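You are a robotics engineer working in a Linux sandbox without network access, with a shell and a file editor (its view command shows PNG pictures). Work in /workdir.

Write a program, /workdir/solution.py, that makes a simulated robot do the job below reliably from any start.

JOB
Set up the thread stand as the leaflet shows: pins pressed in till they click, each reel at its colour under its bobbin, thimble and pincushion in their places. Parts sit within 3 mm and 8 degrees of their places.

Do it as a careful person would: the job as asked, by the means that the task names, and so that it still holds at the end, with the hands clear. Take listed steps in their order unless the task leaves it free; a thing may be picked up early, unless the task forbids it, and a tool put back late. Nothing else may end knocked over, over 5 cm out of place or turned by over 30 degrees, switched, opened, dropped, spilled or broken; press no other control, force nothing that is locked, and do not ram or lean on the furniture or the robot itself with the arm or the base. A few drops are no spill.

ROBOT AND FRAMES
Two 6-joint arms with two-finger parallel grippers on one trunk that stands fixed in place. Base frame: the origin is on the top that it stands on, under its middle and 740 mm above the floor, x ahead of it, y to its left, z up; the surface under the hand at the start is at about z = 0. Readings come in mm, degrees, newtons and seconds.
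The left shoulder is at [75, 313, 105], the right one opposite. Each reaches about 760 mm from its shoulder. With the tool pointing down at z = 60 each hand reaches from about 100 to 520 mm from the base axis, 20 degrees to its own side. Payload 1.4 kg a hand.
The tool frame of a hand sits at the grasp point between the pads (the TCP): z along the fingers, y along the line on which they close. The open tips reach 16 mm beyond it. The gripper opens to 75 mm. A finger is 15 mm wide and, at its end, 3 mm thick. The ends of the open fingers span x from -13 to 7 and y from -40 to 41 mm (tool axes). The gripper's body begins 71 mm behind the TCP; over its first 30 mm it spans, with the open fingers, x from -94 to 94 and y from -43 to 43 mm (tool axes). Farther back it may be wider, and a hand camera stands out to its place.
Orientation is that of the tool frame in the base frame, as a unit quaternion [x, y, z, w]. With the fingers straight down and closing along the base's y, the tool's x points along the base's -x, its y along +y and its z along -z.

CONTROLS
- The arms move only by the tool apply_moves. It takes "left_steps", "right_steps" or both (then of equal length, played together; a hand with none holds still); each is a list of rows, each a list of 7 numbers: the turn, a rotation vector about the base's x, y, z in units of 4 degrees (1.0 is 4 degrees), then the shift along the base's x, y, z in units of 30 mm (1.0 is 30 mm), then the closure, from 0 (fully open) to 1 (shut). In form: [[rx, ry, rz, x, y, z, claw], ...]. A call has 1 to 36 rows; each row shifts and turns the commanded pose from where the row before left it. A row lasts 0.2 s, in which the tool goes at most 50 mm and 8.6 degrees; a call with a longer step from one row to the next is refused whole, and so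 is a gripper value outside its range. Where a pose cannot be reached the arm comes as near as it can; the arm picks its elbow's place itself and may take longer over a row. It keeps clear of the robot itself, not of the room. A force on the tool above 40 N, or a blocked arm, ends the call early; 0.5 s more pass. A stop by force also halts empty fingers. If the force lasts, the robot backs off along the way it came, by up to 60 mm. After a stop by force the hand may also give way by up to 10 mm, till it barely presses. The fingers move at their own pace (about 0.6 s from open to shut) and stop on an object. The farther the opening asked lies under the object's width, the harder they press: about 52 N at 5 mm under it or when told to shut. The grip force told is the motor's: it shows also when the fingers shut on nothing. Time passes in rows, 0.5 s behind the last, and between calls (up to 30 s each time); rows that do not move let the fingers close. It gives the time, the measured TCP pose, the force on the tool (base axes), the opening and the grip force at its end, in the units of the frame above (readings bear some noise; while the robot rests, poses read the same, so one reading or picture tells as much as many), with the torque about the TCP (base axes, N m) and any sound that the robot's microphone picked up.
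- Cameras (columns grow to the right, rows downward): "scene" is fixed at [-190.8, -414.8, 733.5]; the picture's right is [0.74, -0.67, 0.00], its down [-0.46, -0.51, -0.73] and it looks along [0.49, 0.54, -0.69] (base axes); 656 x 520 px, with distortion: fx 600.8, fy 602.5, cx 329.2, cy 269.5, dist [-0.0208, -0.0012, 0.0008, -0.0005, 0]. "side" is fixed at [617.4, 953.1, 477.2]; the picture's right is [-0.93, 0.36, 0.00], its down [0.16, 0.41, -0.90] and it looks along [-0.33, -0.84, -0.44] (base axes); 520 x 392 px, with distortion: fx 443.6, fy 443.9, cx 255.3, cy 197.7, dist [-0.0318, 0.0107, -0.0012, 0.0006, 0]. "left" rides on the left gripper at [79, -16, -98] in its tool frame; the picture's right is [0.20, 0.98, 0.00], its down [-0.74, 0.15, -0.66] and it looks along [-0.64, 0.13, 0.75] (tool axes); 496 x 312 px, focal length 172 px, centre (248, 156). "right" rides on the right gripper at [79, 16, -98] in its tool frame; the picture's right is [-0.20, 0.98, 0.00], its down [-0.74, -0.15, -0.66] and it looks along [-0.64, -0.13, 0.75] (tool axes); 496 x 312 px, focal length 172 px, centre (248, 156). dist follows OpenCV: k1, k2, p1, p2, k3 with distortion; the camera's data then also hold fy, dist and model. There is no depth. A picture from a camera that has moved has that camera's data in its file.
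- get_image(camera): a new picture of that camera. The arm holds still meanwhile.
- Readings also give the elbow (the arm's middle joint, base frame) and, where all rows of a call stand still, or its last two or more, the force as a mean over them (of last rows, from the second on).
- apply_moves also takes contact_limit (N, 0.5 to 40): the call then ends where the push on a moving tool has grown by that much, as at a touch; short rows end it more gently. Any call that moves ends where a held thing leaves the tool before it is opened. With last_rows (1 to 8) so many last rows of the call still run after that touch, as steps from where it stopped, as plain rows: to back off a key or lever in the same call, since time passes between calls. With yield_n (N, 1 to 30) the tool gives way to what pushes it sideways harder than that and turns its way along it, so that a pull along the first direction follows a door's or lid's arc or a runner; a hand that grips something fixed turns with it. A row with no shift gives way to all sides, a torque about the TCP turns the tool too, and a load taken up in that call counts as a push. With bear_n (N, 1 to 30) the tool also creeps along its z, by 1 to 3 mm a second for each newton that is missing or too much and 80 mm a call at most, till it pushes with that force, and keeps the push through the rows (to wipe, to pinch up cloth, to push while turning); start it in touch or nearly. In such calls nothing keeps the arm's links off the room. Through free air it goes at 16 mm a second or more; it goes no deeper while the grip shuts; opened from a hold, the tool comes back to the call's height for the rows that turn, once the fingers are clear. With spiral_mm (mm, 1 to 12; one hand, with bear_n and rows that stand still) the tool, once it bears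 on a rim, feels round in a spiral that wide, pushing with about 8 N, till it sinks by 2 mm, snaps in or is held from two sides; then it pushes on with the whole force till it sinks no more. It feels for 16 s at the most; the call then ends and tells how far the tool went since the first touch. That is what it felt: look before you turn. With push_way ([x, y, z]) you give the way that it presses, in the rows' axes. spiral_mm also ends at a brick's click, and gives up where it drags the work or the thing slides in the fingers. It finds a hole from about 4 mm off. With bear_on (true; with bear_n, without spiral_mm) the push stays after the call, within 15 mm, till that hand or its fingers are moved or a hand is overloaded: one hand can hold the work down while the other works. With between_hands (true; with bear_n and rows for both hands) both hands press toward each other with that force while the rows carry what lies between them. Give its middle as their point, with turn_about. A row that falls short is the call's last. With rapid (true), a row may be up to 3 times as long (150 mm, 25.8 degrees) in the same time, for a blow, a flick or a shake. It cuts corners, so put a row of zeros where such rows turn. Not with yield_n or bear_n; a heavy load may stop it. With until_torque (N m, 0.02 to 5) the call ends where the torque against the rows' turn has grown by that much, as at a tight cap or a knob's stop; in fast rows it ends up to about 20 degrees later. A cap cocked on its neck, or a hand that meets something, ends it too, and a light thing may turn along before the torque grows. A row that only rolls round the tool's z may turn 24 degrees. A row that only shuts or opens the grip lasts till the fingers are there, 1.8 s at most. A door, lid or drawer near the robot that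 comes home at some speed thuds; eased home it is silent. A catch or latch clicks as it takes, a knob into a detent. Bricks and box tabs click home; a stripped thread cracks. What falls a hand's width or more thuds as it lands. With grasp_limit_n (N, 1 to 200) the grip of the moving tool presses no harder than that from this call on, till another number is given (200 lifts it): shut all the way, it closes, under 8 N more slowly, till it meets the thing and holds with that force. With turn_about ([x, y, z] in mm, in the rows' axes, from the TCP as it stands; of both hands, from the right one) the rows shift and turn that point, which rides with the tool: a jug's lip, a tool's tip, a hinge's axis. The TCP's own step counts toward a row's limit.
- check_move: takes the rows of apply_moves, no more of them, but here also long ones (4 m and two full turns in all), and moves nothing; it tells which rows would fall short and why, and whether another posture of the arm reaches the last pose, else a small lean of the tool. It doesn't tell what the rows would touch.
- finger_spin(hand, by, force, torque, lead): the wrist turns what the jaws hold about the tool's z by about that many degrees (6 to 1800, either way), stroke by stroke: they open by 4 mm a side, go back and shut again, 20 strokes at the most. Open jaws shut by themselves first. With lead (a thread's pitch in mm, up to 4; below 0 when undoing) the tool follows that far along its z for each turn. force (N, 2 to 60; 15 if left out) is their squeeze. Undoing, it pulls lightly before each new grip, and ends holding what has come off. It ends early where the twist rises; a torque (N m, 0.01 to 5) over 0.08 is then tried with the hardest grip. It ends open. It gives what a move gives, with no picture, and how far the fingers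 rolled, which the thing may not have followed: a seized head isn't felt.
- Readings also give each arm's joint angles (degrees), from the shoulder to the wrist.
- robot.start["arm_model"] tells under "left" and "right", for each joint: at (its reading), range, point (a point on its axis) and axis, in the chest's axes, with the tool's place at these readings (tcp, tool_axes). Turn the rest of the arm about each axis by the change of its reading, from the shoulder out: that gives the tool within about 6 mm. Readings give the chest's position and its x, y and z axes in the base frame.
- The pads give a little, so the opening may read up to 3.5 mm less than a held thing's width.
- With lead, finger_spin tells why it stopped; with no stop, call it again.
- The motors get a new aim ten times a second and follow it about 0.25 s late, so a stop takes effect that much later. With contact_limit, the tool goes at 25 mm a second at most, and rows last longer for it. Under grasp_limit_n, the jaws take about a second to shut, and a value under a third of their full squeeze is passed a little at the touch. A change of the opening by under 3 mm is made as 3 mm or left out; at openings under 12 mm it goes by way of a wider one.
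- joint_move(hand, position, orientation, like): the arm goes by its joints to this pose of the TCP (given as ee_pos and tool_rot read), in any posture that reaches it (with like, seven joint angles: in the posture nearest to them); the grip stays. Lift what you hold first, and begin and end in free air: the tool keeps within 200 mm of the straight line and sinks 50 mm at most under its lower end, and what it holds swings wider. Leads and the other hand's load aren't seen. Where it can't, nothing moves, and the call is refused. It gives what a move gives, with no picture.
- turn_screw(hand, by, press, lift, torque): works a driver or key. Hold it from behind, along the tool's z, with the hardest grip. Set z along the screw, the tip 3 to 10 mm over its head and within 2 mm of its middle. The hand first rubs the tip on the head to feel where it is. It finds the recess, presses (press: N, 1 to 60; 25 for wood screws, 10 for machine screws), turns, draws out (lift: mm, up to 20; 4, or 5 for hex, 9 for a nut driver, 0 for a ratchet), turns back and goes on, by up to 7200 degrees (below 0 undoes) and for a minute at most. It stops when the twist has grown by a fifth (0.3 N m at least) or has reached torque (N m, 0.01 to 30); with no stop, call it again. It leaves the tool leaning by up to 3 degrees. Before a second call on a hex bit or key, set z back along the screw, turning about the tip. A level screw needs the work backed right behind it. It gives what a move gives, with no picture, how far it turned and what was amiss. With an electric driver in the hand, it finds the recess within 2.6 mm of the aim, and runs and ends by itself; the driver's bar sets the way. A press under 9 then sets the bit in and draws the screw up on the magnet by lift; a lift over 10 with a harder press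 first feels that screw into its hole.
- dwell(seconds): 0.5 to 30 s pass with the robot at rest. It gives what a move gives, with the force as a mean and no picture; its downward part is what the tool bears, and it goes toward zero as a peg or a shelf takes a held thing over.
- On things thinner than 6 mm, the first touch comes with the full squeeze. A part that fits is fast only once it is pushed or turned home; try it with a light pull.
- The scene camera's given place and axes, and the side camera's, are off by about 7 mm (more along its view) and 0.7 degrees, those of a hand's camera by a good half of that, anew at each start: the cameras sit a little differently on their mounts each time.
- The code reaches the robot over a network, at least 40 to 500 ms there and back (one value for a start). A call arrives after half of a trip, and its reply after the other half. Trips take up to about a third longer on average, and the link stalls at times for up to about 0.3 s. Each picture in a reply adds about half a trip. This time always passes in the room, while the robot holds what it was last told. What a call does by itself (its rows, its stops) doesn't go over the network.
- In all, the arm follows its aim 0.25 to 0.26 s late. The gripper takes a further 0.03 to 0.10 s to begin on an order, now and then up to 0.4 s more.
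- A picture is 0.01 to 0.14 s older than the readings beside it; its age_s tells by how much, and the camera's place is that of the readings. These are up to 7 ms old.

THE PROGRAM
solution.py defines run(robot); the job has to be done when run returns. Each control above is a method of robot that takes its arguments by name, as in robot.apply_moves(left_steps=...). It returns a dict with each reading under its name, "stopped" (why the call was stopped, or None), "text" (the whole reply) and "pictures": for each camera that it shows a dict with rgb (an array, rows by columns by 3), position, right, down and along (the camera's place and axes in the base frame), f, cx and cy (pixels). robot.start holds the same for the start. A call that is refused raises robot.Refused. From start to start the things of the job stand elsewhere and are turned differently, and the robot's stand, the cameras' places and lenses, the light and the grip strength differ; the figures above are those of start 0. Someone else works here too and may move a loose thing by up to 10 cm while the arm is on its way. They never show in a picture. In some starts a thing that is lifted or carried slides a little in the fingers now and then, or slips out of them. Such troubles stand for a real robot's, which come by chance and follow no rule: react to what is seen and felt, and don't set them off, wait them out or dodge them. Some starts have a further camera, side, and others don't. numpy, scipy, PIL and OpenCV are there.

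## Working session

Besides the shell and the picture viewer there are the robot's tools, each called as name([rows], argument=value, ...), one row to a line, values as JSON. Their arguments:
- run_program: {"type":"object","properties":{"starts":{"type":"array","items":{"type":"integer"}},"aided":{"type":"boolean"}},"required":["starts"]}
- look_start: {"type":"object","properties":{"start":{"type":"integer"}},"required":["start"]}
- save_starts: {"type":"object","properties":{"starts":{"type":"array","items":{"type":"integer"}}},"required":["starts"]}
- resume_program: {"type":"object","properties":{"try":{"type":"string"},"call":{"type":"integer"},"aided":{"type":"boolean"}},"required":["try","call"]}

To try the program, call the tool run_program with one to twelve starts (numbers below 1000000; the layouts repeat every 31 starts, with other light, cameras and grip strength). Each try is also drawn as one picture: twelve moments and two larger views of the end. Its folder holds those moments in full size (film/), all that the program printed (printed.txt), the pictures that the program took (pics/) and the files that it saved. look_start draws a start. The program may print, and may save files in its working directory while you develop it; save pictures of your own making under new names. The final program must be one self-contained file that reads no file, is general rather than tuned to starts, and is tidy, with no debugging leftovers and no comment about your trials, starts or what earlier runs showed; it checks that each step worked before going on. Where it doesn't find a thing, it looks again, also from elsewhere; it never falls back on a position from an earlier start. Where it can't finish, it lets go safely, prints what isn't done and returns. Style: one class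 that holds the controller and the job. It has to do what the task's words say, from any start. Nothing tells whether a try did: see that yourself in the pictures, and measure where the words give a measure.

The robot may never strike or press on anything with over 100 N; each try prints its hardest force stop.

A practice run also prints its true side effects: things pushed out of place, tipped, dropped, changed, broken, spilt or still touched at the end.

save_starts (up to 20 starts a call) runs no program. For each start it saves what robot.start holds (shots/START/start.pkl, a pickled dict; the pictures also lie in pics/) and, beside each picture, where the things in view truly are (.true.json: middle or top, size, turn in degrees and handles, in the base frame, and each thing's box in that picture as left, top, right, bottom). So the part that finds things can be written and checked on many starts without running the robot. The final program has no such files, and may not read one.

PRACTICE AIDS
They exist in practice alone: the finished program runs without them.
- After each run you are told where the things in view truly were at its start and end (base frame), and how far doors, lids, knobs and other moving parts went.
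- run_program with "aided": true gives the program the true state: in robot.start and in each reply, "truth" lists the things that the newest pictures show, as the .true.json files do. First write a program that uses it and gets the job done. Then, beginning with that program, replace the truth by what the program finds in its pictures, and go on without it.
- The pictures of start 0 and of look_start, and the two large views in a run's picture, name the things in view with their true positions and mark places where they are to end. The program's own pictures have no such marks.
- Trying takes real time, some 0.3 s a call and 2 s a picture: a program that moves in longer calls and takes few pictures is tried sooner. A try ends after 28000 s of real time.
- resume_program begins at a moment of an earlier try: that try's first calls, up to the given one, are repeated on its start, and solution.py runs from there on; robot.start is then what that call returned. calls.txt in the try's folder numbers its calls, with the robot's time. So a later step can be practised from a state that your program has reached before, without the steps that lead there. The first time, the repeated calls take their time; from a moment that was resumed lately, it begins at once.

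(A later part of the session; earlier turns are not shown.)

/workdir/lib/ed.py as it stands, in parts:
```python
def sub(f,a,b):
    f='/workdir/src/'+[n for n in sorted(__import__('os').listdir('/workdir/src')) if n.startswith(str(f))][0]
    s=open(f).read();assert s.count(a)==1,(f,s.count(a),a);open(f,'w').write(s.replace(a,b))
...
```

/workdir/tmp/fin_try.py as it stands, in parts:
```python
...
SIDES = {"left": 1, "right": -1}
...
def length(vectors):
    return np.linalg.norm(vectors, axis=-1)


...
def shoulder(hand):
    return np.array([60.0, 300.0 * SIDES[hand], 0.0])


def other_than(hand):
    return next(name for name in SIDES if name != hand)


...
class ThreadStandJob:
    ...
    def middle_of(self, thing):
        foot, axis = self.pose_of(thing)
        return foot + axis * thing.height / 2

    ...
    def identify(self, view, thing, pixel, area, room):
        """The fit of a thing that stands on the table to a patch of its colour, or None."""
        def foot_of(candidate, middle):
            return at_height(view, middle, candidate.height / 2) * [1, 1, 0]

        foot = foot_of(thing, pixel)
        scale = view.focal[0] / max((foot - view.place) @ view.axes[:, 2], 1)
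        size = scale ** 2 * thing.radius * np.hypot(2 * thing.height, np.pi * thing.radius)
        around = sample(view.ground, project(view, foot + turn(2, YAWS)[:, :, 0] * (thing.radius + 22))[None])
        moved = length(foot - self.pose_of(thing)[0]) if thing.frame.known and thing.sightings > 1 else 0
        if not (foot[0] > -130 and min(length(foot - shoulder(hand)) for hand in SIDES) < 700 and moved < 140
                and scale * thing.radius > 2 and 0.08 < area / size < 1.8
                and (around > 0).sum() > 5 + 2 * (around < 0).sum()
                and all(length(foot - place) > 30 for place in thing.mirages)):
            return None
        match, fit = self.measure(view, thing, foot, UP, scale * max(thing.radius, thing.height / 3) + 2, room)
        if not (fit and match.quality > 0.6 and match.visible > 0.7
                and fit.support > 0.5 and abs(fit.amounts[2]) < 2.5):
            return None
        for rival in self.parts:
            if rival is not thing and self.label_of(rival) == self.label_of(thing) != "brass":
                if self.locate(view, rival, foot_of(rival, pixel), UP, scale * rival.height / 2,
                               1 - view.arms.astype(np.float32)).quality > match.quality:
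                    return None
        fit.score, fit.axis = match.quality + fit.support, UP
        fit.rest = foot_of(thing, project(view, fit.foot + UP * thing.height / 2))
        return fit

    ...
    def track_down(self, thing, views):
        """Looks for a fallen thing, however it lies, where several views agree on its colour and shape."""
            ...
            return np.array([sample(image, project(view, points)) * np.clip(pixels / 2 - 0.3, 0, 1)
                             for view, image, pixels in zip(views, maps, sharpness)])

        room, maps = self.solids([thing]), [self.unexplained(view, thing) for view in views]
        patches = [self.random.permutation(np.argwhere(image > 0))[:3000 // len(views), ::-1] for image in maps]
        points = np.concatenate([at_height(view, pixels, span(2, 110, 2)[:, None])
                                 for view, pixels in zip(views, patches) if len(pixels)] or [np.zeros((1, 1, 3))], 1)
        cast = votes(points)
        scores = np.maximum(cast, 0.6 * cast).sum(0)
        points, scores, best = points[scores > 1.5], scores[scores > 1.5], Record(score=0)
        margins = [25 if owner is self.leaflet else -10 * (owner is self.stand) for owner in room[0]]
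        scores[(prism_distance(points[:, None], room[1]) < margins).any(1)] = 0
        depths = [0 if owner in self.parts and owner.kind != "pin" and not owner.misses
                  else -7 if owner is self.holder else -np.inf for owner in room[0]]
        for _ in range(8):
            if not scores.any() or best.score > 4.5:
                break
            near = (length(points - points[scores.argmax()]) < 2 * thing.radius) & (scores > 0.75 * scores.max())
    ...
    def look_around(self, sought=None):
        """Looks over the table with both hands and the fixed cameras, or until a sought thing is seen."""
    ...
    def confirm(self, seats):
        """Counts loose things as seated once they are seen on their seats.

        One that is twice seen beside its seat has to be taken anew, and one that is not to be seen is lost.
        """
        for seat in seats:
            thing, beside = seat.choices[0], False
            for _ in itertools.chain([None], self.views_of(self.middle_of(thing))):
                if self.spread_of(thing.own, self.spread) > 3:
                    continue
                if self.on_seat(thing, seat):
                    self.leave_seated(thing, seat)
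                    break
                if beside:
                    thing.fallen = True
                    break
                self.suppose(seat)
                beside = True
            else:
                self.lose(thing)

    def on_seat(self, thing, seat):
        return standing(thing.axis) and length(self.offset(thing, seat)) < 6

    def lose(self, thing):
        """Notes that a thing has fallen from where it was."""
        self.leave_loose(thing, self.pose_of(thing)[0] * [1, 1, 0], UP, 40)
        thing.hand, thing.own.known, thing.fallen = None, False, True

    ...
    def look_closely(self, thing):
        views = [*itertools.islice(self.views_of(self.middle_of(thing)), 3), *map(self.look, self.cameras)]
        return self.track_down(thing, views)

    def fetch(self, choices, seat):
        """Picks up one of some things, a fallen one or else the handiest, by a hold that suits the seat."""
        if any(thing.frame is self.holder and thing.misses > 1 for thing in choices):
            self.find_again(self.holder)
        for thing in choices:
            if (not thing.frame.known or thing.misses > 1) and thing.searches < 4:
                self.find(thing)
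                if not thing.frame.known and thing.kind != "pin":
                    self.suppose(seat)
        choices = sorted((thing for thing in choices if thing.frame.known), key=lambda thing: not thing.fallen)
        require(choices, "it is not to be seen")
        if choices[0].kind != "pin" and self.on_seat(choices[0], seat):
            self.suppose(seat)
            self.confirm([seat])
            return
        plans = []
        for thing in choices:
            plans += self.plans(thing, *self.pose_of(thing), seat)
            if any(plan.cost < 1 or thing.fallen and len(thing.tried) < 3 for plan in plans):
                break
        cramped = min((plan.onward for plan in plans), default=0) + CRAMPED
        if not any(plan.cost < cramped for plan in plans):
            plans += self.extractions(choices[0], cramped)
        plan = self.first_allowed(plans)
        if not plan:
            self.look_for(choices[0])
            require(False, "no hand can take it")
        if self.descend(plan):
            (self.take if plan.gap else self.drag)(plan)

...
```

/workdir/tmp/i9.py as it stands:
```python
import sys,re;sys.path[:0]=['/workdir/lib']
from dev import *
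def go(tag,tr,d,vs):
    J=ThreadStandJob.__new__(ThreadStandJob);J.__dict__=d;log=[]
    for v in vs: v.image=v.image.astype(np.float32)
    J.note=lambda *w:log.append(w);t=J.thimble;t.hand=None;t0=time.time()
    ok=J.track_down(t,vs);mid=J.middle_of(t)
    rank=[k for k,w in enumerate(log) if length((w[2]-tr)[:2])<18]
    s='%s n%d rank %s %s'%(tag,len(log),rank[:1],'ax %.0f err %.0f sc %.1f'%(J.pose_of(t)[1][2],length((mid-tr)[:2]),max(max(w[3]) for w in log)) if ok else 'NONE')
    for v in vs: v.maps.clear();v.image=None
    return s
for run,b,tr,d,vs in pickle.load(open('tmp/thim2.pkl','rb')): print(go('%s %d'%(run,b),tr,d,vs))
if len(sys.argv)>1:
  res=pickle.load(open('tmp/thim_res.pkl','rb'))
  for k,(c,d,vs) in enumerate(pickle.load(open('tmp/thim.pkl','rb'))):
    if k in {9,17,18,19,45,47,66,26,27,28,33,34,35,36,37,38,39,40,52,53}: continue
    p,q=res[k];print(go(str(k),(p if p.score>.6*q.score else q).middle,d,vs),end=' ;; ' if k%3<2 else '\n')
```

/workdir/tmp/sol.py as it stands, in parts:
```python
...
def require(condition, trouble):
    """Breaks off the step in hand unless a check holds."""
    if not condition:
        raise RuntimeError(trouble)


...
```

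```bash
cd /workdir && PYTHONPATH=lib python - <<'E'
from ed import *
sub('0_head','''def other_than(hand):''','''def in_reach(points):
    return (points[..., 0] > -130) & (np.minimum(*(length(points - shoulder(hand)) for hand in SIDES)) < 700)


def other_than(hand):''')
sub('3_vision','''        if not (foot[0] > -130 and min(length(foot - shoulder(hand)) for hand in SIDES) < 700 and moved < 140
                and scale * thing.radius > 2 and 0.08 < area / size < 1.8
''','''        if not (in_reach(foot) and moved < 140 and scale * thing.radius > 2 and 0.08 < area / size < 1.8
''')
sub('3_vision','''        scores = np.maximum(cast, 0.6 * cast).sum(0)
''','''        scores = np.maximum(cast, 0.6 * cast).sum(0) * in_reach(points)
''')
sub('5_job','''XXXX''','''XXXX''') if 0 else None
sub('6_work','''        self.lose(thing)
        if not (known and self.look_closely(thing)) and self.track_down(thing, self.look_around()):
            self.look_closely(thing)
''','''        self.lose(thing)
        former, found = self.middle_of(thing), known and self.look_closely(thing)
        if length(self.middle_of(thing) - former) > 100 if found else self.track_down(thing, self.look_around()):
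            self.look_closely(thing)
''')
sub('6_work','''            if (not thing.frame.known or thing.misses > 1) and thing.searches < 4:
''','''            doubted = thing.misses > (0 if thing.fallen and len(thing.tried) > 1 else 1)
            if (doubted or not thing.frame.known) and thing.searches < 4:
''')
E
python tmp/i9.py; python fin.py tmp/fin_try.py; python mk.py src/dev.py tmp/x_toss.py
```

```text
054_321 115 n8 rank [0] ax 0 err 7 sc 3.0
054_321 178 n1 rank [0] ax 0 err 5 sc 5.4
054_324 259 n1 rank [0] ax -1 err 8 sc 5.2
054_324 320 n1 rank [0] ax -1 err 9 sc 6.0
054_325 220 n8 rank [0] ax -1 err 8 sc 2.7
054_326 111 n7 rank [] NONE
054_326 174 n1 rank [] ax 0 err 869 sc 5.4
unread fields set()
2335 lines
```

run_program(starts=[321,324,325,326,297,298,299,300])

```text
start 321: the program ran to its end; ended at 1227 s after 565 calls; force stops 0; side effects: none; picture: runs/055_start321/film.png
truly, at the start (base frame, mm): thread stand middle [340.0, 235.0, 24.0], turned -174.0 degrees; red cotton reel middle [450.0, 562.0, 21.0], turned 126.0 degrees; red wound bobbin middle [223.0, 40.0, 6.0], turned -168.0 degrees; yellow cotton reel middle [158.0, 414.0, 21.0], turned -107.0 degrees; yellow wound bobbin middle [305.0, -162.0, 6.0], turned -137.0 degrees; green cotton reel middle [341.0, 578.0, 21.0], turned 0.0 degrees; green wound bobbin middle [108.0, 164.0, 6.0], turned -128.0 degrees; blue cotton reel middle [366.0, 425.0, 21.0], turned 177.0 degrees; blue wound bobbin middle [166.0, 33.0, 6.0], turned -80.0 degrees; purple cotton reel middle [471.0, 446.0, 21.0], turned -42.0 degrees; purple wound bobbin middle [71.0, 26.0, 6.0], turned -33.0 degrees; pink cotton reel middle [170.0, 655.0, 21.0], turned -116.0 degrees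; pink wound bobbin middle [285.0, 14.0, 6.0], turned 69.0 degrees; steel thimble middle [205.0, 488.0, 11.0], turned 138.0 degrees; red pincushion middle [93.0, 439.0, 19.0], turned -125.0 degrees; brass reel pin middle [370.0, 51.0, 48.0], turned -88.0 degrees
truly, at the end (base frame, mm): thread stand middle [340.0, 235.0, 24.0], turned -174.0 degrees; red cotton reel middle [450.0, 562.0, 21.0], turned 126.0 degrees; red wound bobbin middle [223.0, 40.0, 6.0], turned -168.0 degrees; yellow cotton reel middle [158.0, 414.0, 21.0], turned -107.0 degrees; yellow wound bobbin middle [305.0, -162.0, 6.0], turned -137.0 degrees; green cotton reel middle [341.0, 578.0, 21.0], turned 0.0 degrees; green wound bobbin middle [108.0, 164.0, 6.0], turned -128.0 degrees; blue cotton reel middle [366.0, 425.0, 21.0], turned 177.0 degrees; blue wound bobbin middle [166.0, 33.0, 6.0], turned -80.0 degrees; purple cotton reel middle [471.0, 446.0, 21.0], turned -42.0 degrees; purple wound bobbin middle [71.0, 26.0, 6.0], turned -33.0 degrees; pink cotton reel middle [170.0, 655.0, 21.0], turned -116.0 degrees; pink wound bobbin middle [285.0, 14.0, 6.0], turned 69.0 degrees; steel thimble middle [240.0, 262.0, 35.0], turned -22.0 degrees; red pincushion middle [93.0, 439.0, 19.0], turned -125.0 degrees; brass reel pin middle [370.0, 51.0, 48.0], turned -88.0 degrees
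the thimble 98 266 True
the thimble 385 70 True
the thimble 475 87 True

start 324: the program ran to its end; ended at 2711 s after 1187 calls; force stops 0; side effects: none; picture: runs/055_start324/film.png
truly, at the start (base frame, mm): thread stand middle [256.0, 100.0, 24.0], turned 7.0 degrees; red cotton reel middle [377.0, 327.0, 21.0], turned -158.0 degrees; red wound bobbin middle [329.0, -321.0, 6.0], turned -23.0 degrees; yellow cotton reel middle [264.0, 386.0, 21.0], turned -35.0 degrees; yellow wound bobbin middle [209.0, -186.0, 6.0], turned 156.0 degrees; green cotton reel middle [486.0, 417.0, 21.0], turned 158.0 degrees; green wound bobbin middle [203.0, -38.0, 6.0], turned -12.0 degrees; blue cotton reel middle [410.0, 233.0, 21.0], turned -41.0 degrees; blue wound bobbin middle [328.0, -32.0, 6.0], turned -133.0 degrees; purple cotton reel middle [345.0, 278.0, 21.0], turned 91.0 degrees; purple wound bobbin middle [80.0, -52.0, 6.0], turned 168.0 degrees; pink cotton reel middle [292.0, 321.0, 21.0], turned -36.0 degrees; pink wound bobbin middle [265.0, -104.0, 6.0], turned 74.0 degrees; steel thimble middle [144.0, 271.0, 11.0], turned -53.0 degrees; red pincushion middle [203.0, 367.0, 19.0], turned -92.0 degrees; brass reel pin middle [400.0, -123.0, 48.0], turned -114.0 degrees
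truly, at the end (base frame, mm): thread stand middle [256.0, 100.0, 24.0], turned 7.0 degrees; red cotton reel middle [377.0, 327.0, 21.0], turned -158.0 degrees; red wound bobbin middle [329.0, -321.0, 6.0], turned -23.0 degrees; yellow cotton reel middle [264.0, 386.0, 21.0], turned -35.0 degrees; yellow wound bobbin middle [209.0, -186.0, 6.0], turned 156.0 degrees; green cotton reel middle [486.0, 417.0, 21.0], turned 158.0 degrees; green wound bobbin middle [203.0, -38.0, 6.0], turned -12.0 degrees; blue cotton reel middle [410.0, 233.0, 21.0], turned -41.0 degrees; blue wound bobbin middle [328.0, -32.0, 6.0], turned -133.0 degrees; purple cotton reel middle [345.0, 278.0, 21.0], turned 91.0 degrees; purple wound bobbin middle [80.0, -52.0, 6.0], turned 168.0 degrees; pink cotton reel middle [292.0, 321.0, 21.0], turned -36.0 degrees; pink wound bobbin middle [265.0, -104.0, 6.0], turned 74.0 degrees; steel thimble middle [357.0, 76.0, 35.0], turned 169.0 degrees; red pincushion middle [203.0, 367.0, 19.0], turned -92.0 degrees; brass reel pin middle [400.0, -123.0, 48.0], turned -114.0 degrees
the thimble 101 442 True
the thimble 562 82 True
the thimble 664 520 True

start 325: the program ran to its end; ended at 1635 s after 536 calls; force stops 0; side effects: none; picture: runs/055_start325/film.png
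truly, at the start (base frame, mm): thread stand middle [224.0, 28.0, 24.0], turned -12.0 degrees; red cotton reel middle [542.0, 229.0, 21.0], turned 104.0 degrees; red wound bobbin middle [154.0, -328.0, 6.0], turned 9.0 degrees; yellow cotton reel middle [257.0, 281.0, 21.0], turned -96.0 degrees; yellow wound bobbin middle [269.0, -330.0, 6.0], turned 87.0 degrees; green cotton reel middle [371.0, 320.0, 21.0], turned 6.0 degrees; green wound bobbin middle [248.0, -218.0, 6.0], turned 150.0 degrees; blue cotton reel middle [419.0, 130.0, 21.0], turned 149.0 degrees; blue wound bobbin middle [329.0, -186.0, 6.0], turned 123.0 degrees; purple cotton reel middle [345.0, 196.0, 21.0], turned 60.0 degrees; purple wound bobbin middle [306.0, -289.0, 6.0], turned -128.0 degrees; pink cotton reel middle [434.0, 298.0, 21.0], turned -5.0 degrees; pink wound bobbin middle [203.0, -126.0, 6.0], turned 78.0 degrees; steel thimble middle [296.0, 231.0, 11.0], turned -58.0 degrees; red pincushion middle [195.0, 323.0, 19.0], turned -64.0 degrees; brass reel pin middle [384.0, -234.0, 48.0], turned -80.0 degrees
truly, at the end (base frame, mm): thread stand middle [224.0, 28.0, 24.0], turned -12.0 degrees; red cotton reel middle [542.0, 229.0, 21.0], turned 104.0 degrees; red wound bobbin middle [154.0, -328.0, 6.0], turned 9.0 degrees; yellow cotton reel middle [257.0, 281.0, 21.0], turned -96.0 degrees; yellow wound bobbin middle [269.0, -330.0, 6.0], turned 87.0 degrees; green cotton reel middle [371.0, 320.0, 21.0], turned 6.0 degrees; green wound bobbin middle [248.0, -218.0, 6.0], turned 150.0 degrees; blue cotton reel middle [419.0, 130.0, 21.0], turned 149.0 degrees; blue wound bobbin middle [329.0, -186.0, 6.0], turned 123.0 degrees; purple cotton reel middle [345.0,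 196.0, 21.0], turned 60.0 degrees; purple wound bobbin middle [306.0, -289.0, 6.0], turned -128.0 degrees; pink cotton reel middle [434.0, 298.0, 21.0], turned -5.0 degrees; pink wound bobbin middle [203.0, -126.0, 6.0], turned 78.0 degrees; steel thimble middle [75.0, -26.0, 8.0], turned 101.0 degrees; red pincushion middle [195.0, 323.0, 19.0], turned -64.0 degrees; brass reel pin middle [384.0, -234.0, 48.0], turned -80.0 degrees
the thimble 101 47 True
the thimble 174 359 no hand can take it

start 326: the program ran to its end; ended at 1318 s after 563 calls; force stops 0; side effects: none; picture: runs/055_start326/film.png
truly, at the start (base frame, mm): thread stand middle [315.0, -5.0, 24.0], turned 177.0 degrees; red cotton reel middle [330.0, 169.0, 21.0], turned -118.0 degrees; red wound bobbin middle [324.0, -263.0, 6.0], turned -163.0 degrees; yellow cotton reel middle [250.0, 287.0, 21.0], turned -115.0 degrees; yellow wound bobbin middle [233.0, -335.0, 6.0], turned 99.0 degrees; green cotton reel middle [484.0, 326.0, 21.0], turned 79.0 degrees; green wound bobbin middle [190.0, -318.0, 6.0], turned 33.0 degrees; blue cotton reel middle [252.0, 165.0, 21.0], turned 28.0 degrees; blue wound bobbin middle [340.0, -195.0, 6.0], turned 141.0 degrees; purple cotton reel middle [346.0, 292.0, 21.0], turned 118.0 degrees; purple wound bobbin middle [212.0, -173.0, 6.0], turned 45.0 degrees; pink cotton reel middle [125.0, 395.0, 21.0], turned -176.0 degrees; pink wound bobbin middle [163.0, -147.0, 6.0], turned -14.0 degrees; steel thimble middle [58.0, 123.0, 11.0], turned -122.0 degrees; red pincushion middle [160.0, 289.0, 19.0], turned -60.0 degrees; brass reel pin middle [404.0, -214.0, 48.0], turned -95.0 degrees
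truly, at the end (base frame, mm): thread stand middle [315.0, -5.0, 24.0], turned 177.0 degrees; red cotton reel middle [330.0, 169.0, 21.0], turned -118.0 degrees; red wound bobbin middle [324.0, -263.0, 6.0], turned -163.0 degrees; yellow cotton reel middle [250.0, 287.0, 21.0], turned -115.0 degrees; yellow wound bobbin middle [233.0, -335.0, 6.0], turned 99.0 degrees; green cotton reel middle [484.0, 326.0, 21.0], turned 79.0 degrees; green wound bobbin middle [190.0, -318.0, 6.0], turned 33.0 degrees; blue cotton reel middle [252.0, 165.0, 21.0], turned 28.0 degrees; blue wound bobbin middle [340.0, -195.0, 6.0], turned 141.0 degrees; purple cotton reel middle [346.0, 292.0, 21.0], turned 118.0 degrees; purple wound bobbin middle [212.0, -173.0, 6.0], turned 45.0 degrees; pink cotton reel middle [125.0, 395.0, 21.0], turned -176.0 degrees; pink wound bobbin middle [163.0, -147.0, 6.0], turned -14.0 degrees; red pincushion middle [160.0, 289.0, 19.0], turned -60.0 degrees; brass reel pin middle [404.0, -214.0, 48.0], turned -95.0 degrees; brass reel pin middle [400.0, -264.0, 48.0], turned -95.0 degrees
the thimble 101 459 it is not where it was seen

start 297: the program ran to its end; ended at 1167 s after 574 calls; force stops 0; side effects: none; picture: runs/055_start297/film.png
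truly, at the start (base frame, mm): thread stand middle [253.0, 186.0, 24.0], turned -3.0 degrees; red cotton reel middle [370.0, 540.0, 21.0], turned 149.0 degrees; red wound bobbin middle [92.0, -142.0, 6.0], turned 13.0 degrees; yellow cotton reel middle [401.0, 468.0, 21.0], turned -39.0 degrees; yellow wound bobbin middle [197.0, -129.0, 6.0], turned 117.0 degrees; green cotton reel middle [331.0, 648.0, 21.0], turned -41.0 degrees; green wound bobbin middle [103.0, -16.0, 6.0], turned 126.0 degrees; blue cotton reel middle [152.0, 402.0, 21.0], turned 81.0 degrees; blue wound bobbin middle [205.0, -58.0, 6.0], turned -166.0 degrees; purple cotton reel middle [329.0, 434.0, 21.0], turned 78.0 degrees; purple wound bobbin middle [214.0, -8.0, 6.0], turned -108.0 degrees; pink cotton reel middle [254.0, 654.0, 21.0], turned -51.0 degrees; pink wound bobbin middle [280.0, 17.0, 6.0], turned -98.0 degrees; steel thimble middle [167.0, 332.0, 11.0], turned 17.0 degrees; red pincushion middle [179.0, 536.0, 19.0], turned -71.0 degrees; brass reel pin middle [346.0, 8.0, 48.0], turned -75.0 degrees
truly, at the end (base frame, mm): thread stand middle [253.0, 186.0, 24.0], turned -3.0 degrees; red cotton reel middle [370.0, 540.0, 21.0], turned 149.0 degrees; red wound bobbin middle [92.0, -142.0, 6.0], turned 13.0 degrees; yellow cotton reel middle [401.0, 468.0, 21.0], turned -39.0 degrees; yellow wound bobbin middle [197.0, -129.0, 6.0], turned 117.0 degrees; green cotton reel middle [331.0, 648.0, 21.0], turned -41.0 degrees; green wound bobbin middle [103.0, -16.0, 6.0], turned 126.0 degrees; blue cotton reel middle [152.0, 402.0, 21.0], turned 81.0 degrees; blue wound bobbin middle [205.0, -58.0, 6.0], turned -166.0 degrees; purple cotton reel middle [329.0, 434.0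, 21.0], turned 78.0 degrees; purple wound bobbin middle [214.0, -8.0, 6.0], turned -108.0 degrees; pink cotton reel middle [254.0, 654.0, 21.0], turned -51.0 degrees; pink wound bobbin middle [280.0, 17.0, 6.0], turned -98.0 degrees; steel thimble middle [348.0, 144.0, 35.0], turned 108.0 degrees; red pincushion middle [179.0, 536.0, 19.0], turned -71.0 degrees; brass reel pin middle [346.0, 8.0, 48.0], turned -75.0 degrees
the thimble 102 167 True
the thimble 289 119 True
the thimble 426 145 True

start 298: the program ran to its end; ended at 1589 s after 748 calls; force stops 0; side effects: none; picture: runs/055_start298/film.png
truly, at the start (base frame, mm): thread stand middle [280.0, 208.0, 24.0], turned 154.0 degrees; red cotton reel middle [412.0, 367.0, 21.0], turned 17.0 degrees; red wound bobbin middle [95.0, -150.0, 6.0], turned -122.0 degrees; yellow cotton reel middle [194.0, 394.0, 21.0], turned 130.0 degrees; yellow wound bobbin middle [192.0, -158.0, 6.0], turned -50.0 degrees; green cotton reel middle [467.0, 612.0, 21.0], turned 162.0 degrees; green wound bobbin middle [80.0, 71.0, 6.0], turned 133.0 degrees; blue cotton reel middle [331.0, 390.0, 21.0], turned -45.0 degrees; blue wound bobbin middle [181.0, 52.0, 6.0], turned -79.0 degrees; purple cotton reel middle [362.0, 480.0, 21.0], turned -176.0 degrees; purple wound bobbin middle [134.0, -28.0, 6.0], turned 26.0 degrees; pink cotton reel middle [309.0, 523.0, 21.0], turned 87.0 degrees; pink wound bobbin middle [248.0, 40.0, 6.0], turned -108.0 degrees; steel thimble middle [280.0, 442.0, 11.0], turned 126.0 degrees; red pincushion middle [130.0, 445.0, 19.0], turned -98.0 degrees; brass reel pin middle [390.0, -31.0, 48.0], turned -122.0 degrees
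truly, at the end (base frame, mm): thread stand middle [280.0, 208.0, 24.0], turned 154.0 degrees; red cotton reel middle [412.0, 367.0, 21.0], turned 17.0 degrees; red wound bobbin middle [95.0, -150.0, 6.0], turned -122.0 degrees; yellow cotton reel middle [194.0, 394.0, 21.0], turned 130.0 degrees; yellow wound bobbin middle [192.0, -158.0, 6.0], turned -50.0 degrees; green cotton reel middle [467.0, 612.0, 21.0], turned 162.0 degrees; green wound bobbin middle [80.0, 71.0, 6.0], turned 133.0 degrees; blue cotton reel middle [331.0, 390.0, 21.0], turned -45.0 degrees; blue wound bobbin middle [181.0, 52.0, 6.0], turned -79.0 degrees; purple cotton reel middle [362.0, 480.0, 21.0], turned -176.0 degrees; purple wound bobbin middle [134.0, -28.0, 6.0], turned 26.0 degrees; pink cotton reel middle [309.0, 523.0, 21.0], turned 87.0 degrees; pink wound bobbin middle [252.0, 53.0, 6.0], turned -116.0 degrees; steel thimble middle [208.0, 284.0, 35.0], turned -92.0 degrees; red pincushion middle [130.0, 445.0, 19.0], turned -98.0 degrees; brass reel pin middle [390.0, -31.0, 48.0], turned -122.0 degrees
the thimble 98 375 True
the thimble 492 147 True
the thimble 657 89 True

start 299: the program ran to its end; ended at 902 s after 500 calls; force stops 0; side effects: none; picture: runs/055_start299/film.png
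truly, at the start (base frame, mm): thread stand middle [268.0, 199.0, 24.0], turned 174.0 degrees; red cotton reel middle [282.0, 445.0, 21.0], turned -30.0 degrees; yellow cotton reel middle [357.0, 567.0, 21.0], turned 112.0 degrees; yellow wound bobbin middle [217.0, -110.0, 6.0], turned 19.0 degrees; green cotton reel middle [417.0, 596.0, 21.0], turned 144.0 degrees; green wound bobbin middle [-16.0, 72.0, 6.0], turned 15.0 degrees; blue cotton reel middle [331.0, 371.0, 21.0], turned -60.0 degrees; blue wound bobbin middle [119.0, 84.0, 6.0], turned 2.0 degrees; purple cotton reel middle [394.0, 354.0, 21.0], turned 121.0 degrees; purple wound bobbin middle [43.0, 124.0, 6.0], turned 180.0 degrees; pink cotton reel middle [209.0, 668.0, 21.0], turned -102.0 degrees; pink wound bobbin middle [258.0, 7.0, 6.0], turned -110.0 degrees; steel thimble middle [121.0, 365.0, 11.0], turned 73.0 degrees; red pincushion middle [59.0, 538.0, 19.0], turned -114.0 degrees; brass reel pin middle [365.0, 24.0, 48.0], turned -95.0 degrees; brass reel pin middle [361.0, -26.0, 48.0], turned -95.0 degrees
truly, at the end (base frame, mm): thread stand middle [268.0, 199.0, 24.0], turned 174.0 degrees; red cotton reel middle [282.0, 445.0, 21.0], turned -30.0 degrees; yellow cotton reel middle [357.0, 567.0, 21.0], turned 112.0 degrees; yellow wound bobbin middle [217.0, -110.0, 6.0], turned 19.0 degrees; green cotton reel middle [417.0, 596.0, 21.0], turned 144.0 degrees; green wound bobbin middle [-16.0, 72.0, 6.0], turned 15.0 degrees; blue cotton reel middle [331.0, 371.0, 21.0], turned -60.0 degrees; blue wound bobbin middle [119.0, 84.0, 6.0], turned 2.0 degrees; purple cotton reel middle [394.0, 354.0, 21.0], turned 121.0 degrees; purple wound bobbin middle [43.0, 124.0, 6.0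], turned 180.0 degrees; pink cotton reel middle [209.0, 668.0, 21.0], turned -102.0 degrees; pink wound bobbin middle [258.0, 7.0, 6.0], turned -110.0 degrees; steel thimble middle [175.0, 246.0, 35.0], turned 145.0 degrees; red pincushion middle [59.0, 538.0, 19.0], turned -114.0 degrees; brass reel pin middle [365.0, 24.0, 48.0], turned -95.0 degrees; brass reel pin middle [361.0, -26.0, 48.0], turned -95.0 degrees
Traceback (most recent call last):
  File "solution.py", line 2389, in inner
    try: return step(*a)
                ~~~~^^^^
  File "solution.py", line 2419, in toss
    plan=s.first_allowed(s.plans(t,*s.pose_of(t),seat));require(s.descend(plan),'again');s.take(plan);hand=t.hand
                                                                ~~~~~~~~~^^^^^^
  File "solution.py", line 1862, in descend
    thing, hand, tool = plan.thing, plan.hand, plan.tool
                        ^^^^^^^^^^
AttributeError: 'NoneType' object has no attribute 'thing'

Traceback (most recent call last):
  File "solution.py", line 2389, in inner
    try: return step(*a)
                ~~~~^^^^
  File "solution.py", line 2419, in toss
    plan=s.first_allowed(s.plans(t,*s.pose_of(t),seat));require(s.descend(plan),'again');s.take(plan);hand=t.hand
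                                                                ~~~~~~~~~^^^^^^
  File "solution.py", line 1862, in descend
    thing, hand, tool = plan.thing, plan.hand, plan.tool
                        ^^^^^^^^^^
AttributeError: 'NoneType' object has no attribute 'thing'

the thimble 159 23 True
the thimble 201 88 True
the thimble 307 190 True

start 300: the program ran to its end; ended at 1683 s after 836 calls; force stops 0; side effects: none; picture: runs/055_start300/film.png
truly, at the start (base frame, mm): thread stand middle [243.0, 172.0, 24.0], turned 104.0 degrees; red cotton reel middle [461.0, 377.0, 21.0], turned -176.0 degrees; red wound bobbin middle [-14.0, -173.0, 6.0], turned -127.0 degrees; yellow cotton reel middle [294.0, 413.0, 21.0], turned 83.0 degrees; yellow wound bobbin middle [356.0, -200.0, 6.0], turned 32.0 degrees; green cotton reel middle [412.0, 526.0, 21.0], turned -164.0 degrees; green wound bobbin middle [111.0, -75.0, 6.0], turned 77.0 degrees; blue cotton reel middle [239.0, 356.0, 21.0], turned -22.0 degrees; blue wound bobbin middle [205.0, -167.0, 6.0], turned 110.0 degrees; purple cotton reel middle [325.0, 358.0, 21.0], turned -99.0 degrees; purple wound bobbin middle [222.0, -84.0, 6.0], turned -107.0 degrees; pink cotton reel middle [237.0, 573.0, 21.0], turned 50.0 degrees; pink wound bobbin middle [166.0, -54.0, 6.0], turned -157.0 degrees; steel thimble middle [137.0, 353.0, 11.0], turned -91.0 degrees; red pincushion middle [153.0, 436.0, 19.0], turned -97.0 degrees; brass reel pin middle [321.0, -30.0, 48.0], turned -105.0 degrees
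truly, at the end (base frame, mm): thread stand middle [243.0, 172.0, 24.0], turned 104.0 degrees; red cotton reel middle [461.0, 377.0, 21.0], turned -176.0 degrees; red wound bobbin middle [-14.0, -173.0, 6.0], turned -127.0 degrees; yellow cotton reel middle [294.0, 413.0, 21.0], turned 83.0 degrees; yellow wound bobbin middle [356.0, -200.0, 6.0], turned 32.0 degrees; green cotton reel middle [412.0, 526.0, 21.0], turned -164.0 degrees; green wound bobbin middle [111.0, -75.0, 6.0], turned 77.0 degrees; blue cotton reel middle [239.0, 356.0, 21.0], turned -22.0 degrees; blue wound bobbin middle [205.0, -167.0, 6.0], turned 110.0 degrees; purple cotton reel middle [325.0, 358.0, 21.0], turned -99.0 degrees; purple wound bobbin middle [222.0, -84.0, 6.0], turned -107.0 degrees; pink cotton reel middle [237.0, 573.0, 21.0], turned 50.0 degrees; pink wound bobbin middle [166.0, -54.0, 6.0], turned -157.0 degrees; steel thimble middle [256.0, 276.0, 35.0], turned 103.0 degrees; red pincushion middle [153.0, 436.0, 19.0], turned -97.0 degrees; brass reel pin middle [321.0, -30.0, 48.0], turned -105.0 degrees
the thimble 98 240 True
the thimble 356 146 True
the thimble 522 312 True
```

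```bash
cd /workdir; for s in 326 324; do echo == $s; grep -E "DROP|track|TROUBLE|aside|plan " runs/055_start$s/notes.txt | sed 's/np.float[0-9]*//g;s/the thimble//;s/RuntimeError//' | awk '!/track/ || /\(([2-9]|[1-9][0-9])\.[0-9]\)[],]/' | cut -c1-150 | head -32; done
```

```text
== 326
#97 DROP  [ 308.36 -106.45   88.4 ] [-0.07 -0.6   0.8 ]
#99 TROUBLE ('dropped') None 
#113 track  [312.7  -96.66  11.05] [(1.5), (5.8)] [307.14 -88.07  10.55] [ 0. -0. -1.]
#119 plan  48.90 right [ 0.    0.5  -0.87] [ 0.  -1.5  1. ] 28 [307.14 -88.07  22.  ] [ 0.  0. -1.]
#122 TROUBLE ('it is not where it was seen') None 
#124 plan  55.03 right [-0.02  0.17 -0.98] [ 0.2  -1.49  1.  ] 28 [307.14 -88.07  22.  ] [ 0.  0. -1.]
#125 TROUBLE ('it is not where it was seen') None 
#137 track  [ 306.59 -102.68   28.07] [(0.8), (4.8)] [305.36 -88.58  13.97] [-0.  0. -1.]
#141 plan  47.04 right [ 0.    0.77 -0.64] [ 0.  -1.5  1. ] 28 [305.36 -88.58  22.  ] [ 0.  0. -1.]
#144 TROUBLE ('it is not where it was seen') None 
#156 track  [310.83 -98.18  22.89] [(2.4), (5.4)] [305.2  -86.37  11.11] [ 0. -0. -1.]
#160 plan  64.33 right [-0.02  0.17 -0.98] [ 0.2  -1.49  1.  ] 28 [305.2  -86.37  22.  ] [ 0.  0. -1.]
#163 TROUBLE ('it is not where it was seen') None 
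#175 track  [ 308.82 -100.05   25.09] [(1.6), (4.7)] [303.46 -87.58  11.83] [-0.  0. -1.]
#179 plan  56.07 right [ 0.    0.77 -0.64] [ 0.  -1.5  1. ] 28 [303.46 -87.58  22.  ] [ 0.  0. -1.]
#182 TROUBLE ('it is not where it was seen') None 
#194 track  [309.58 -99.81  25.01] [(1.7), (5.2)] [304.02 -86.74  13.12] [-0. -0. -1.]
#198 plan  62.31 right [ 0.    0.5  -0.87] [ 0.  -1.5  1. ] 28 [304.02 -86.74  22.  ] [ 0.  0. -1.]
#203 TROUBLE ('it is not where it was seen') None 
#215 track  [308.68 -99.54  24.76] [(1.6), (5.3)] [301.65 -86.79  11.15] [-0. -0. -1.]
#219 plan  69.95 right [ 0.    0.5  -0.87] [ 0.  -1.5  1. ] 28 [301.65 -86.79  22.  ] [ 0.  0. -1.]
#222 TROUBLE ('it is not where it was seen') None 
#234 track  [ 306.58 -100.17   26.27] [(0.9), (4.1)] [299.42 -86.61  13.56] [-0.  0. -1.]
#234 track  [311.14 -84.03   2.  ] [0.0, (4.5)] [296.74 -86.76   9.3 ] [-0. -0. -1.]
#238 plan  63.70 right [ 0.    0.77 -0.64] [ 0.  -1.5  1. ] 28 [296.74 -86.76  22.  ] [ 0.  0. -1.]
#241 TROUBLE ('it is not where it was seen') None 
#253 track  [309.13 -98.62  24.24] [(0.9), (4.8)] [307.72 -86.22  11.06] [-0.  0. -1.]
#257 plan  72.72 right [-0.02  0.08 -1.  ] [ 0.4  -1.45  1.  ] 28 [307.72 -86.22  22.  ] [ 0.  0. -1.]
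#261 TROUBLE ('it is not where it was seen') None 
#273 track  [308.08 -99.51  25.4 ] [(1.6), (4.7)] [302.8  -86.59  14.74] [ 0. -0. -1.]
#277 plan  79.55 right [ 0.    0.5  -0.87] [ 0.  -1.5  1. ] 28 [302.8  -86.59  22.  ] [ 0.  0. -1.]
#281 TROUBLE ('it is not where it was seen') None 
== 324
#96 DROP  [321.72 219.74  90.44] [-0.65  0.14  0.75]
#98 TROUBLE ('dropped') None 
#112 track  [269.54 228.59  11.74] [(3.9), (9.7)] [265.81 231.08  11.1 ] [-0. -0. -1.]
#116 plan  30.07 left [ 0.47 -0.61 -0.64] [0. 0. 1.] 34 [265.81 231.08  22.  ] [ 0.  0. -1.]
#120 TROUBLE ('it is not where it was seen') None 
#123 plan  30.17 left [ 0.29 -0.5  -0.82] [0. 0. 1.] 34 [265.81 231.08  22.  ] [ 0.  0. -1.]
#131 aside  [32, 33, 33, 36, 45, 40, 44, 47, 40, 38, 39, 41, 39, 31, 32, 31, 31, 36, 38, 35, 34, 34, 34, 36] [ 0.68 -0.67 -0.3 ]
#151 plan  30.21 right [-0.35  0.36 -0.87] [0. 0. 1.] 34 [257.89 -30.03   9.5 ] [ 0.7  -0.72  0.  ]
#154 TROUBLE ('it is not where it was seen') None 
#168 track  [257.78 -27.34  10.74] [(0.9), (4.9)] [258.94 -30.26  10.14] [ 0.78 -0.62 -0.07]
#171 plan  32.42 right [-0.5   0.4  -0.77] [0. 0. 1.] 34 [250.36 -23.39   9.5 ] [ 0.78 -0.62  0.  ]
#179 TROUBLE ('it has been moved') None 
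#187 plan  33.59 left [-0.15  0.09 -0.98] [0. 0. 1.] 34 [244.39 -27.69   9.5 ] [ 0.84 -0.53  0.  ]
#194 TROUBLE ('it is not where it was seen') None 
#211 track  [255.41 -23.17  10.03] [0.0, (4.9)] [258.59 -28.02  10.27] [ 0.78 -0.63 -0.07]
#215 plan  36.68 right [-0.07  0.05 -1.  ] [0. 0. 1.] 34 [250.05 -21.1    9.5 ] [ 0.78 -0.63  0.  ]
#223 aside  [33, 32, 33, 31, 32, 34, 30, 32, 30, 31, 30, 30, 32, 35, 33, 36, 35, 32, 32, 32, 32, 31, 30] [0.71 0.7  0.  ]
#243 plan  29.45 left [-0.4  -0.41 -0.82] [0. 0. 1.] 34 [330.37 -98.96   9.5 ] [0.69 0.72 0.  ]
#249 TROUBLE ('it is not where it was seen') None 
#267 track  [339.34 -89.91   9.81] [0.0, (5.7)] [337.65 -91.1    8.97] [ 0.71  0.7  -0.07]
#274 plan  31.53 left [-0.51 -0.49 -0.71] [0. 0. 1.] 34 [329.77 -98.78   9.5 ] [0.72 0.7  0.  ]
#278 TROUBLE ('it has been moved') None 
#283 plan  35.94 left [-0.12 -0.13 -0.98] [0. 0. 1.] 34 [ 325.59 -106.19    9.5 ] [0.66 0.75 0.  ]
#287 TROUBLE ('it is not where it was seen') None 
#303 track  [340.07 -89.19   9.78] [0.0, (5.7)] [337.56 -89.89   9.15] [ 0.74  0.67 -0.07]
#310 plan  38.30 left [-0.25 -0.23 -0.94] [0. 0. 1.] 34 [329.44 -97.3    9.5 ] [0.74 0.67 0.  ]
#326 aside  [33, 32, 30, 34, 32, 30, 32, 33, 34, 46, 39, 40, 38, 35, 37, 34, 34, 31, 34, 32, 33, 31, 35, 35] [-0.99  0.13  0.  ]
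#344 plan  32.67 left [ 0.7  -0.13 -0.71] [0. 0. 1.] 34 [305.02 222.67   9.5 ] [-0.98  0.18  0.  ]
#348 TROUBLE ('it is not where it was seen') None 
#361 track  [297.73 225.92  10.78] [(0.8), (2.7)] [294.49 225.25   9.23] [-1.   -0.01 -0.07]
#361 track  [284.19 236.6   36.18] [(2.4), (-1.4)] [292.37 230.51  16.48] [ 0. -0.  1.]
#365 plan  39.39 left [ 0.71  0.01 -0.71] [0. 0. 1.] 34 [305.49 225.35   9.5 ] [-1.   -0.01  0.  ]
```

```bash
cd /workdir && cp -r src src_bak16 && python fin.py solution.py && cp solution.py tmp/solution_056.py && grep -n -E "print\(|open\(|pickle|truth|TODO|debug|note" solution.py; python -c "import ast;t=ast.parse(open('/workdir/solution.py').read());print([n.name for n in t.body if isinstance(n,ast.ClassDef)])"
```

```text
unread fields set()
2335 lines
2330:            print("Not done:", line)
['ThreadStandJob']
```

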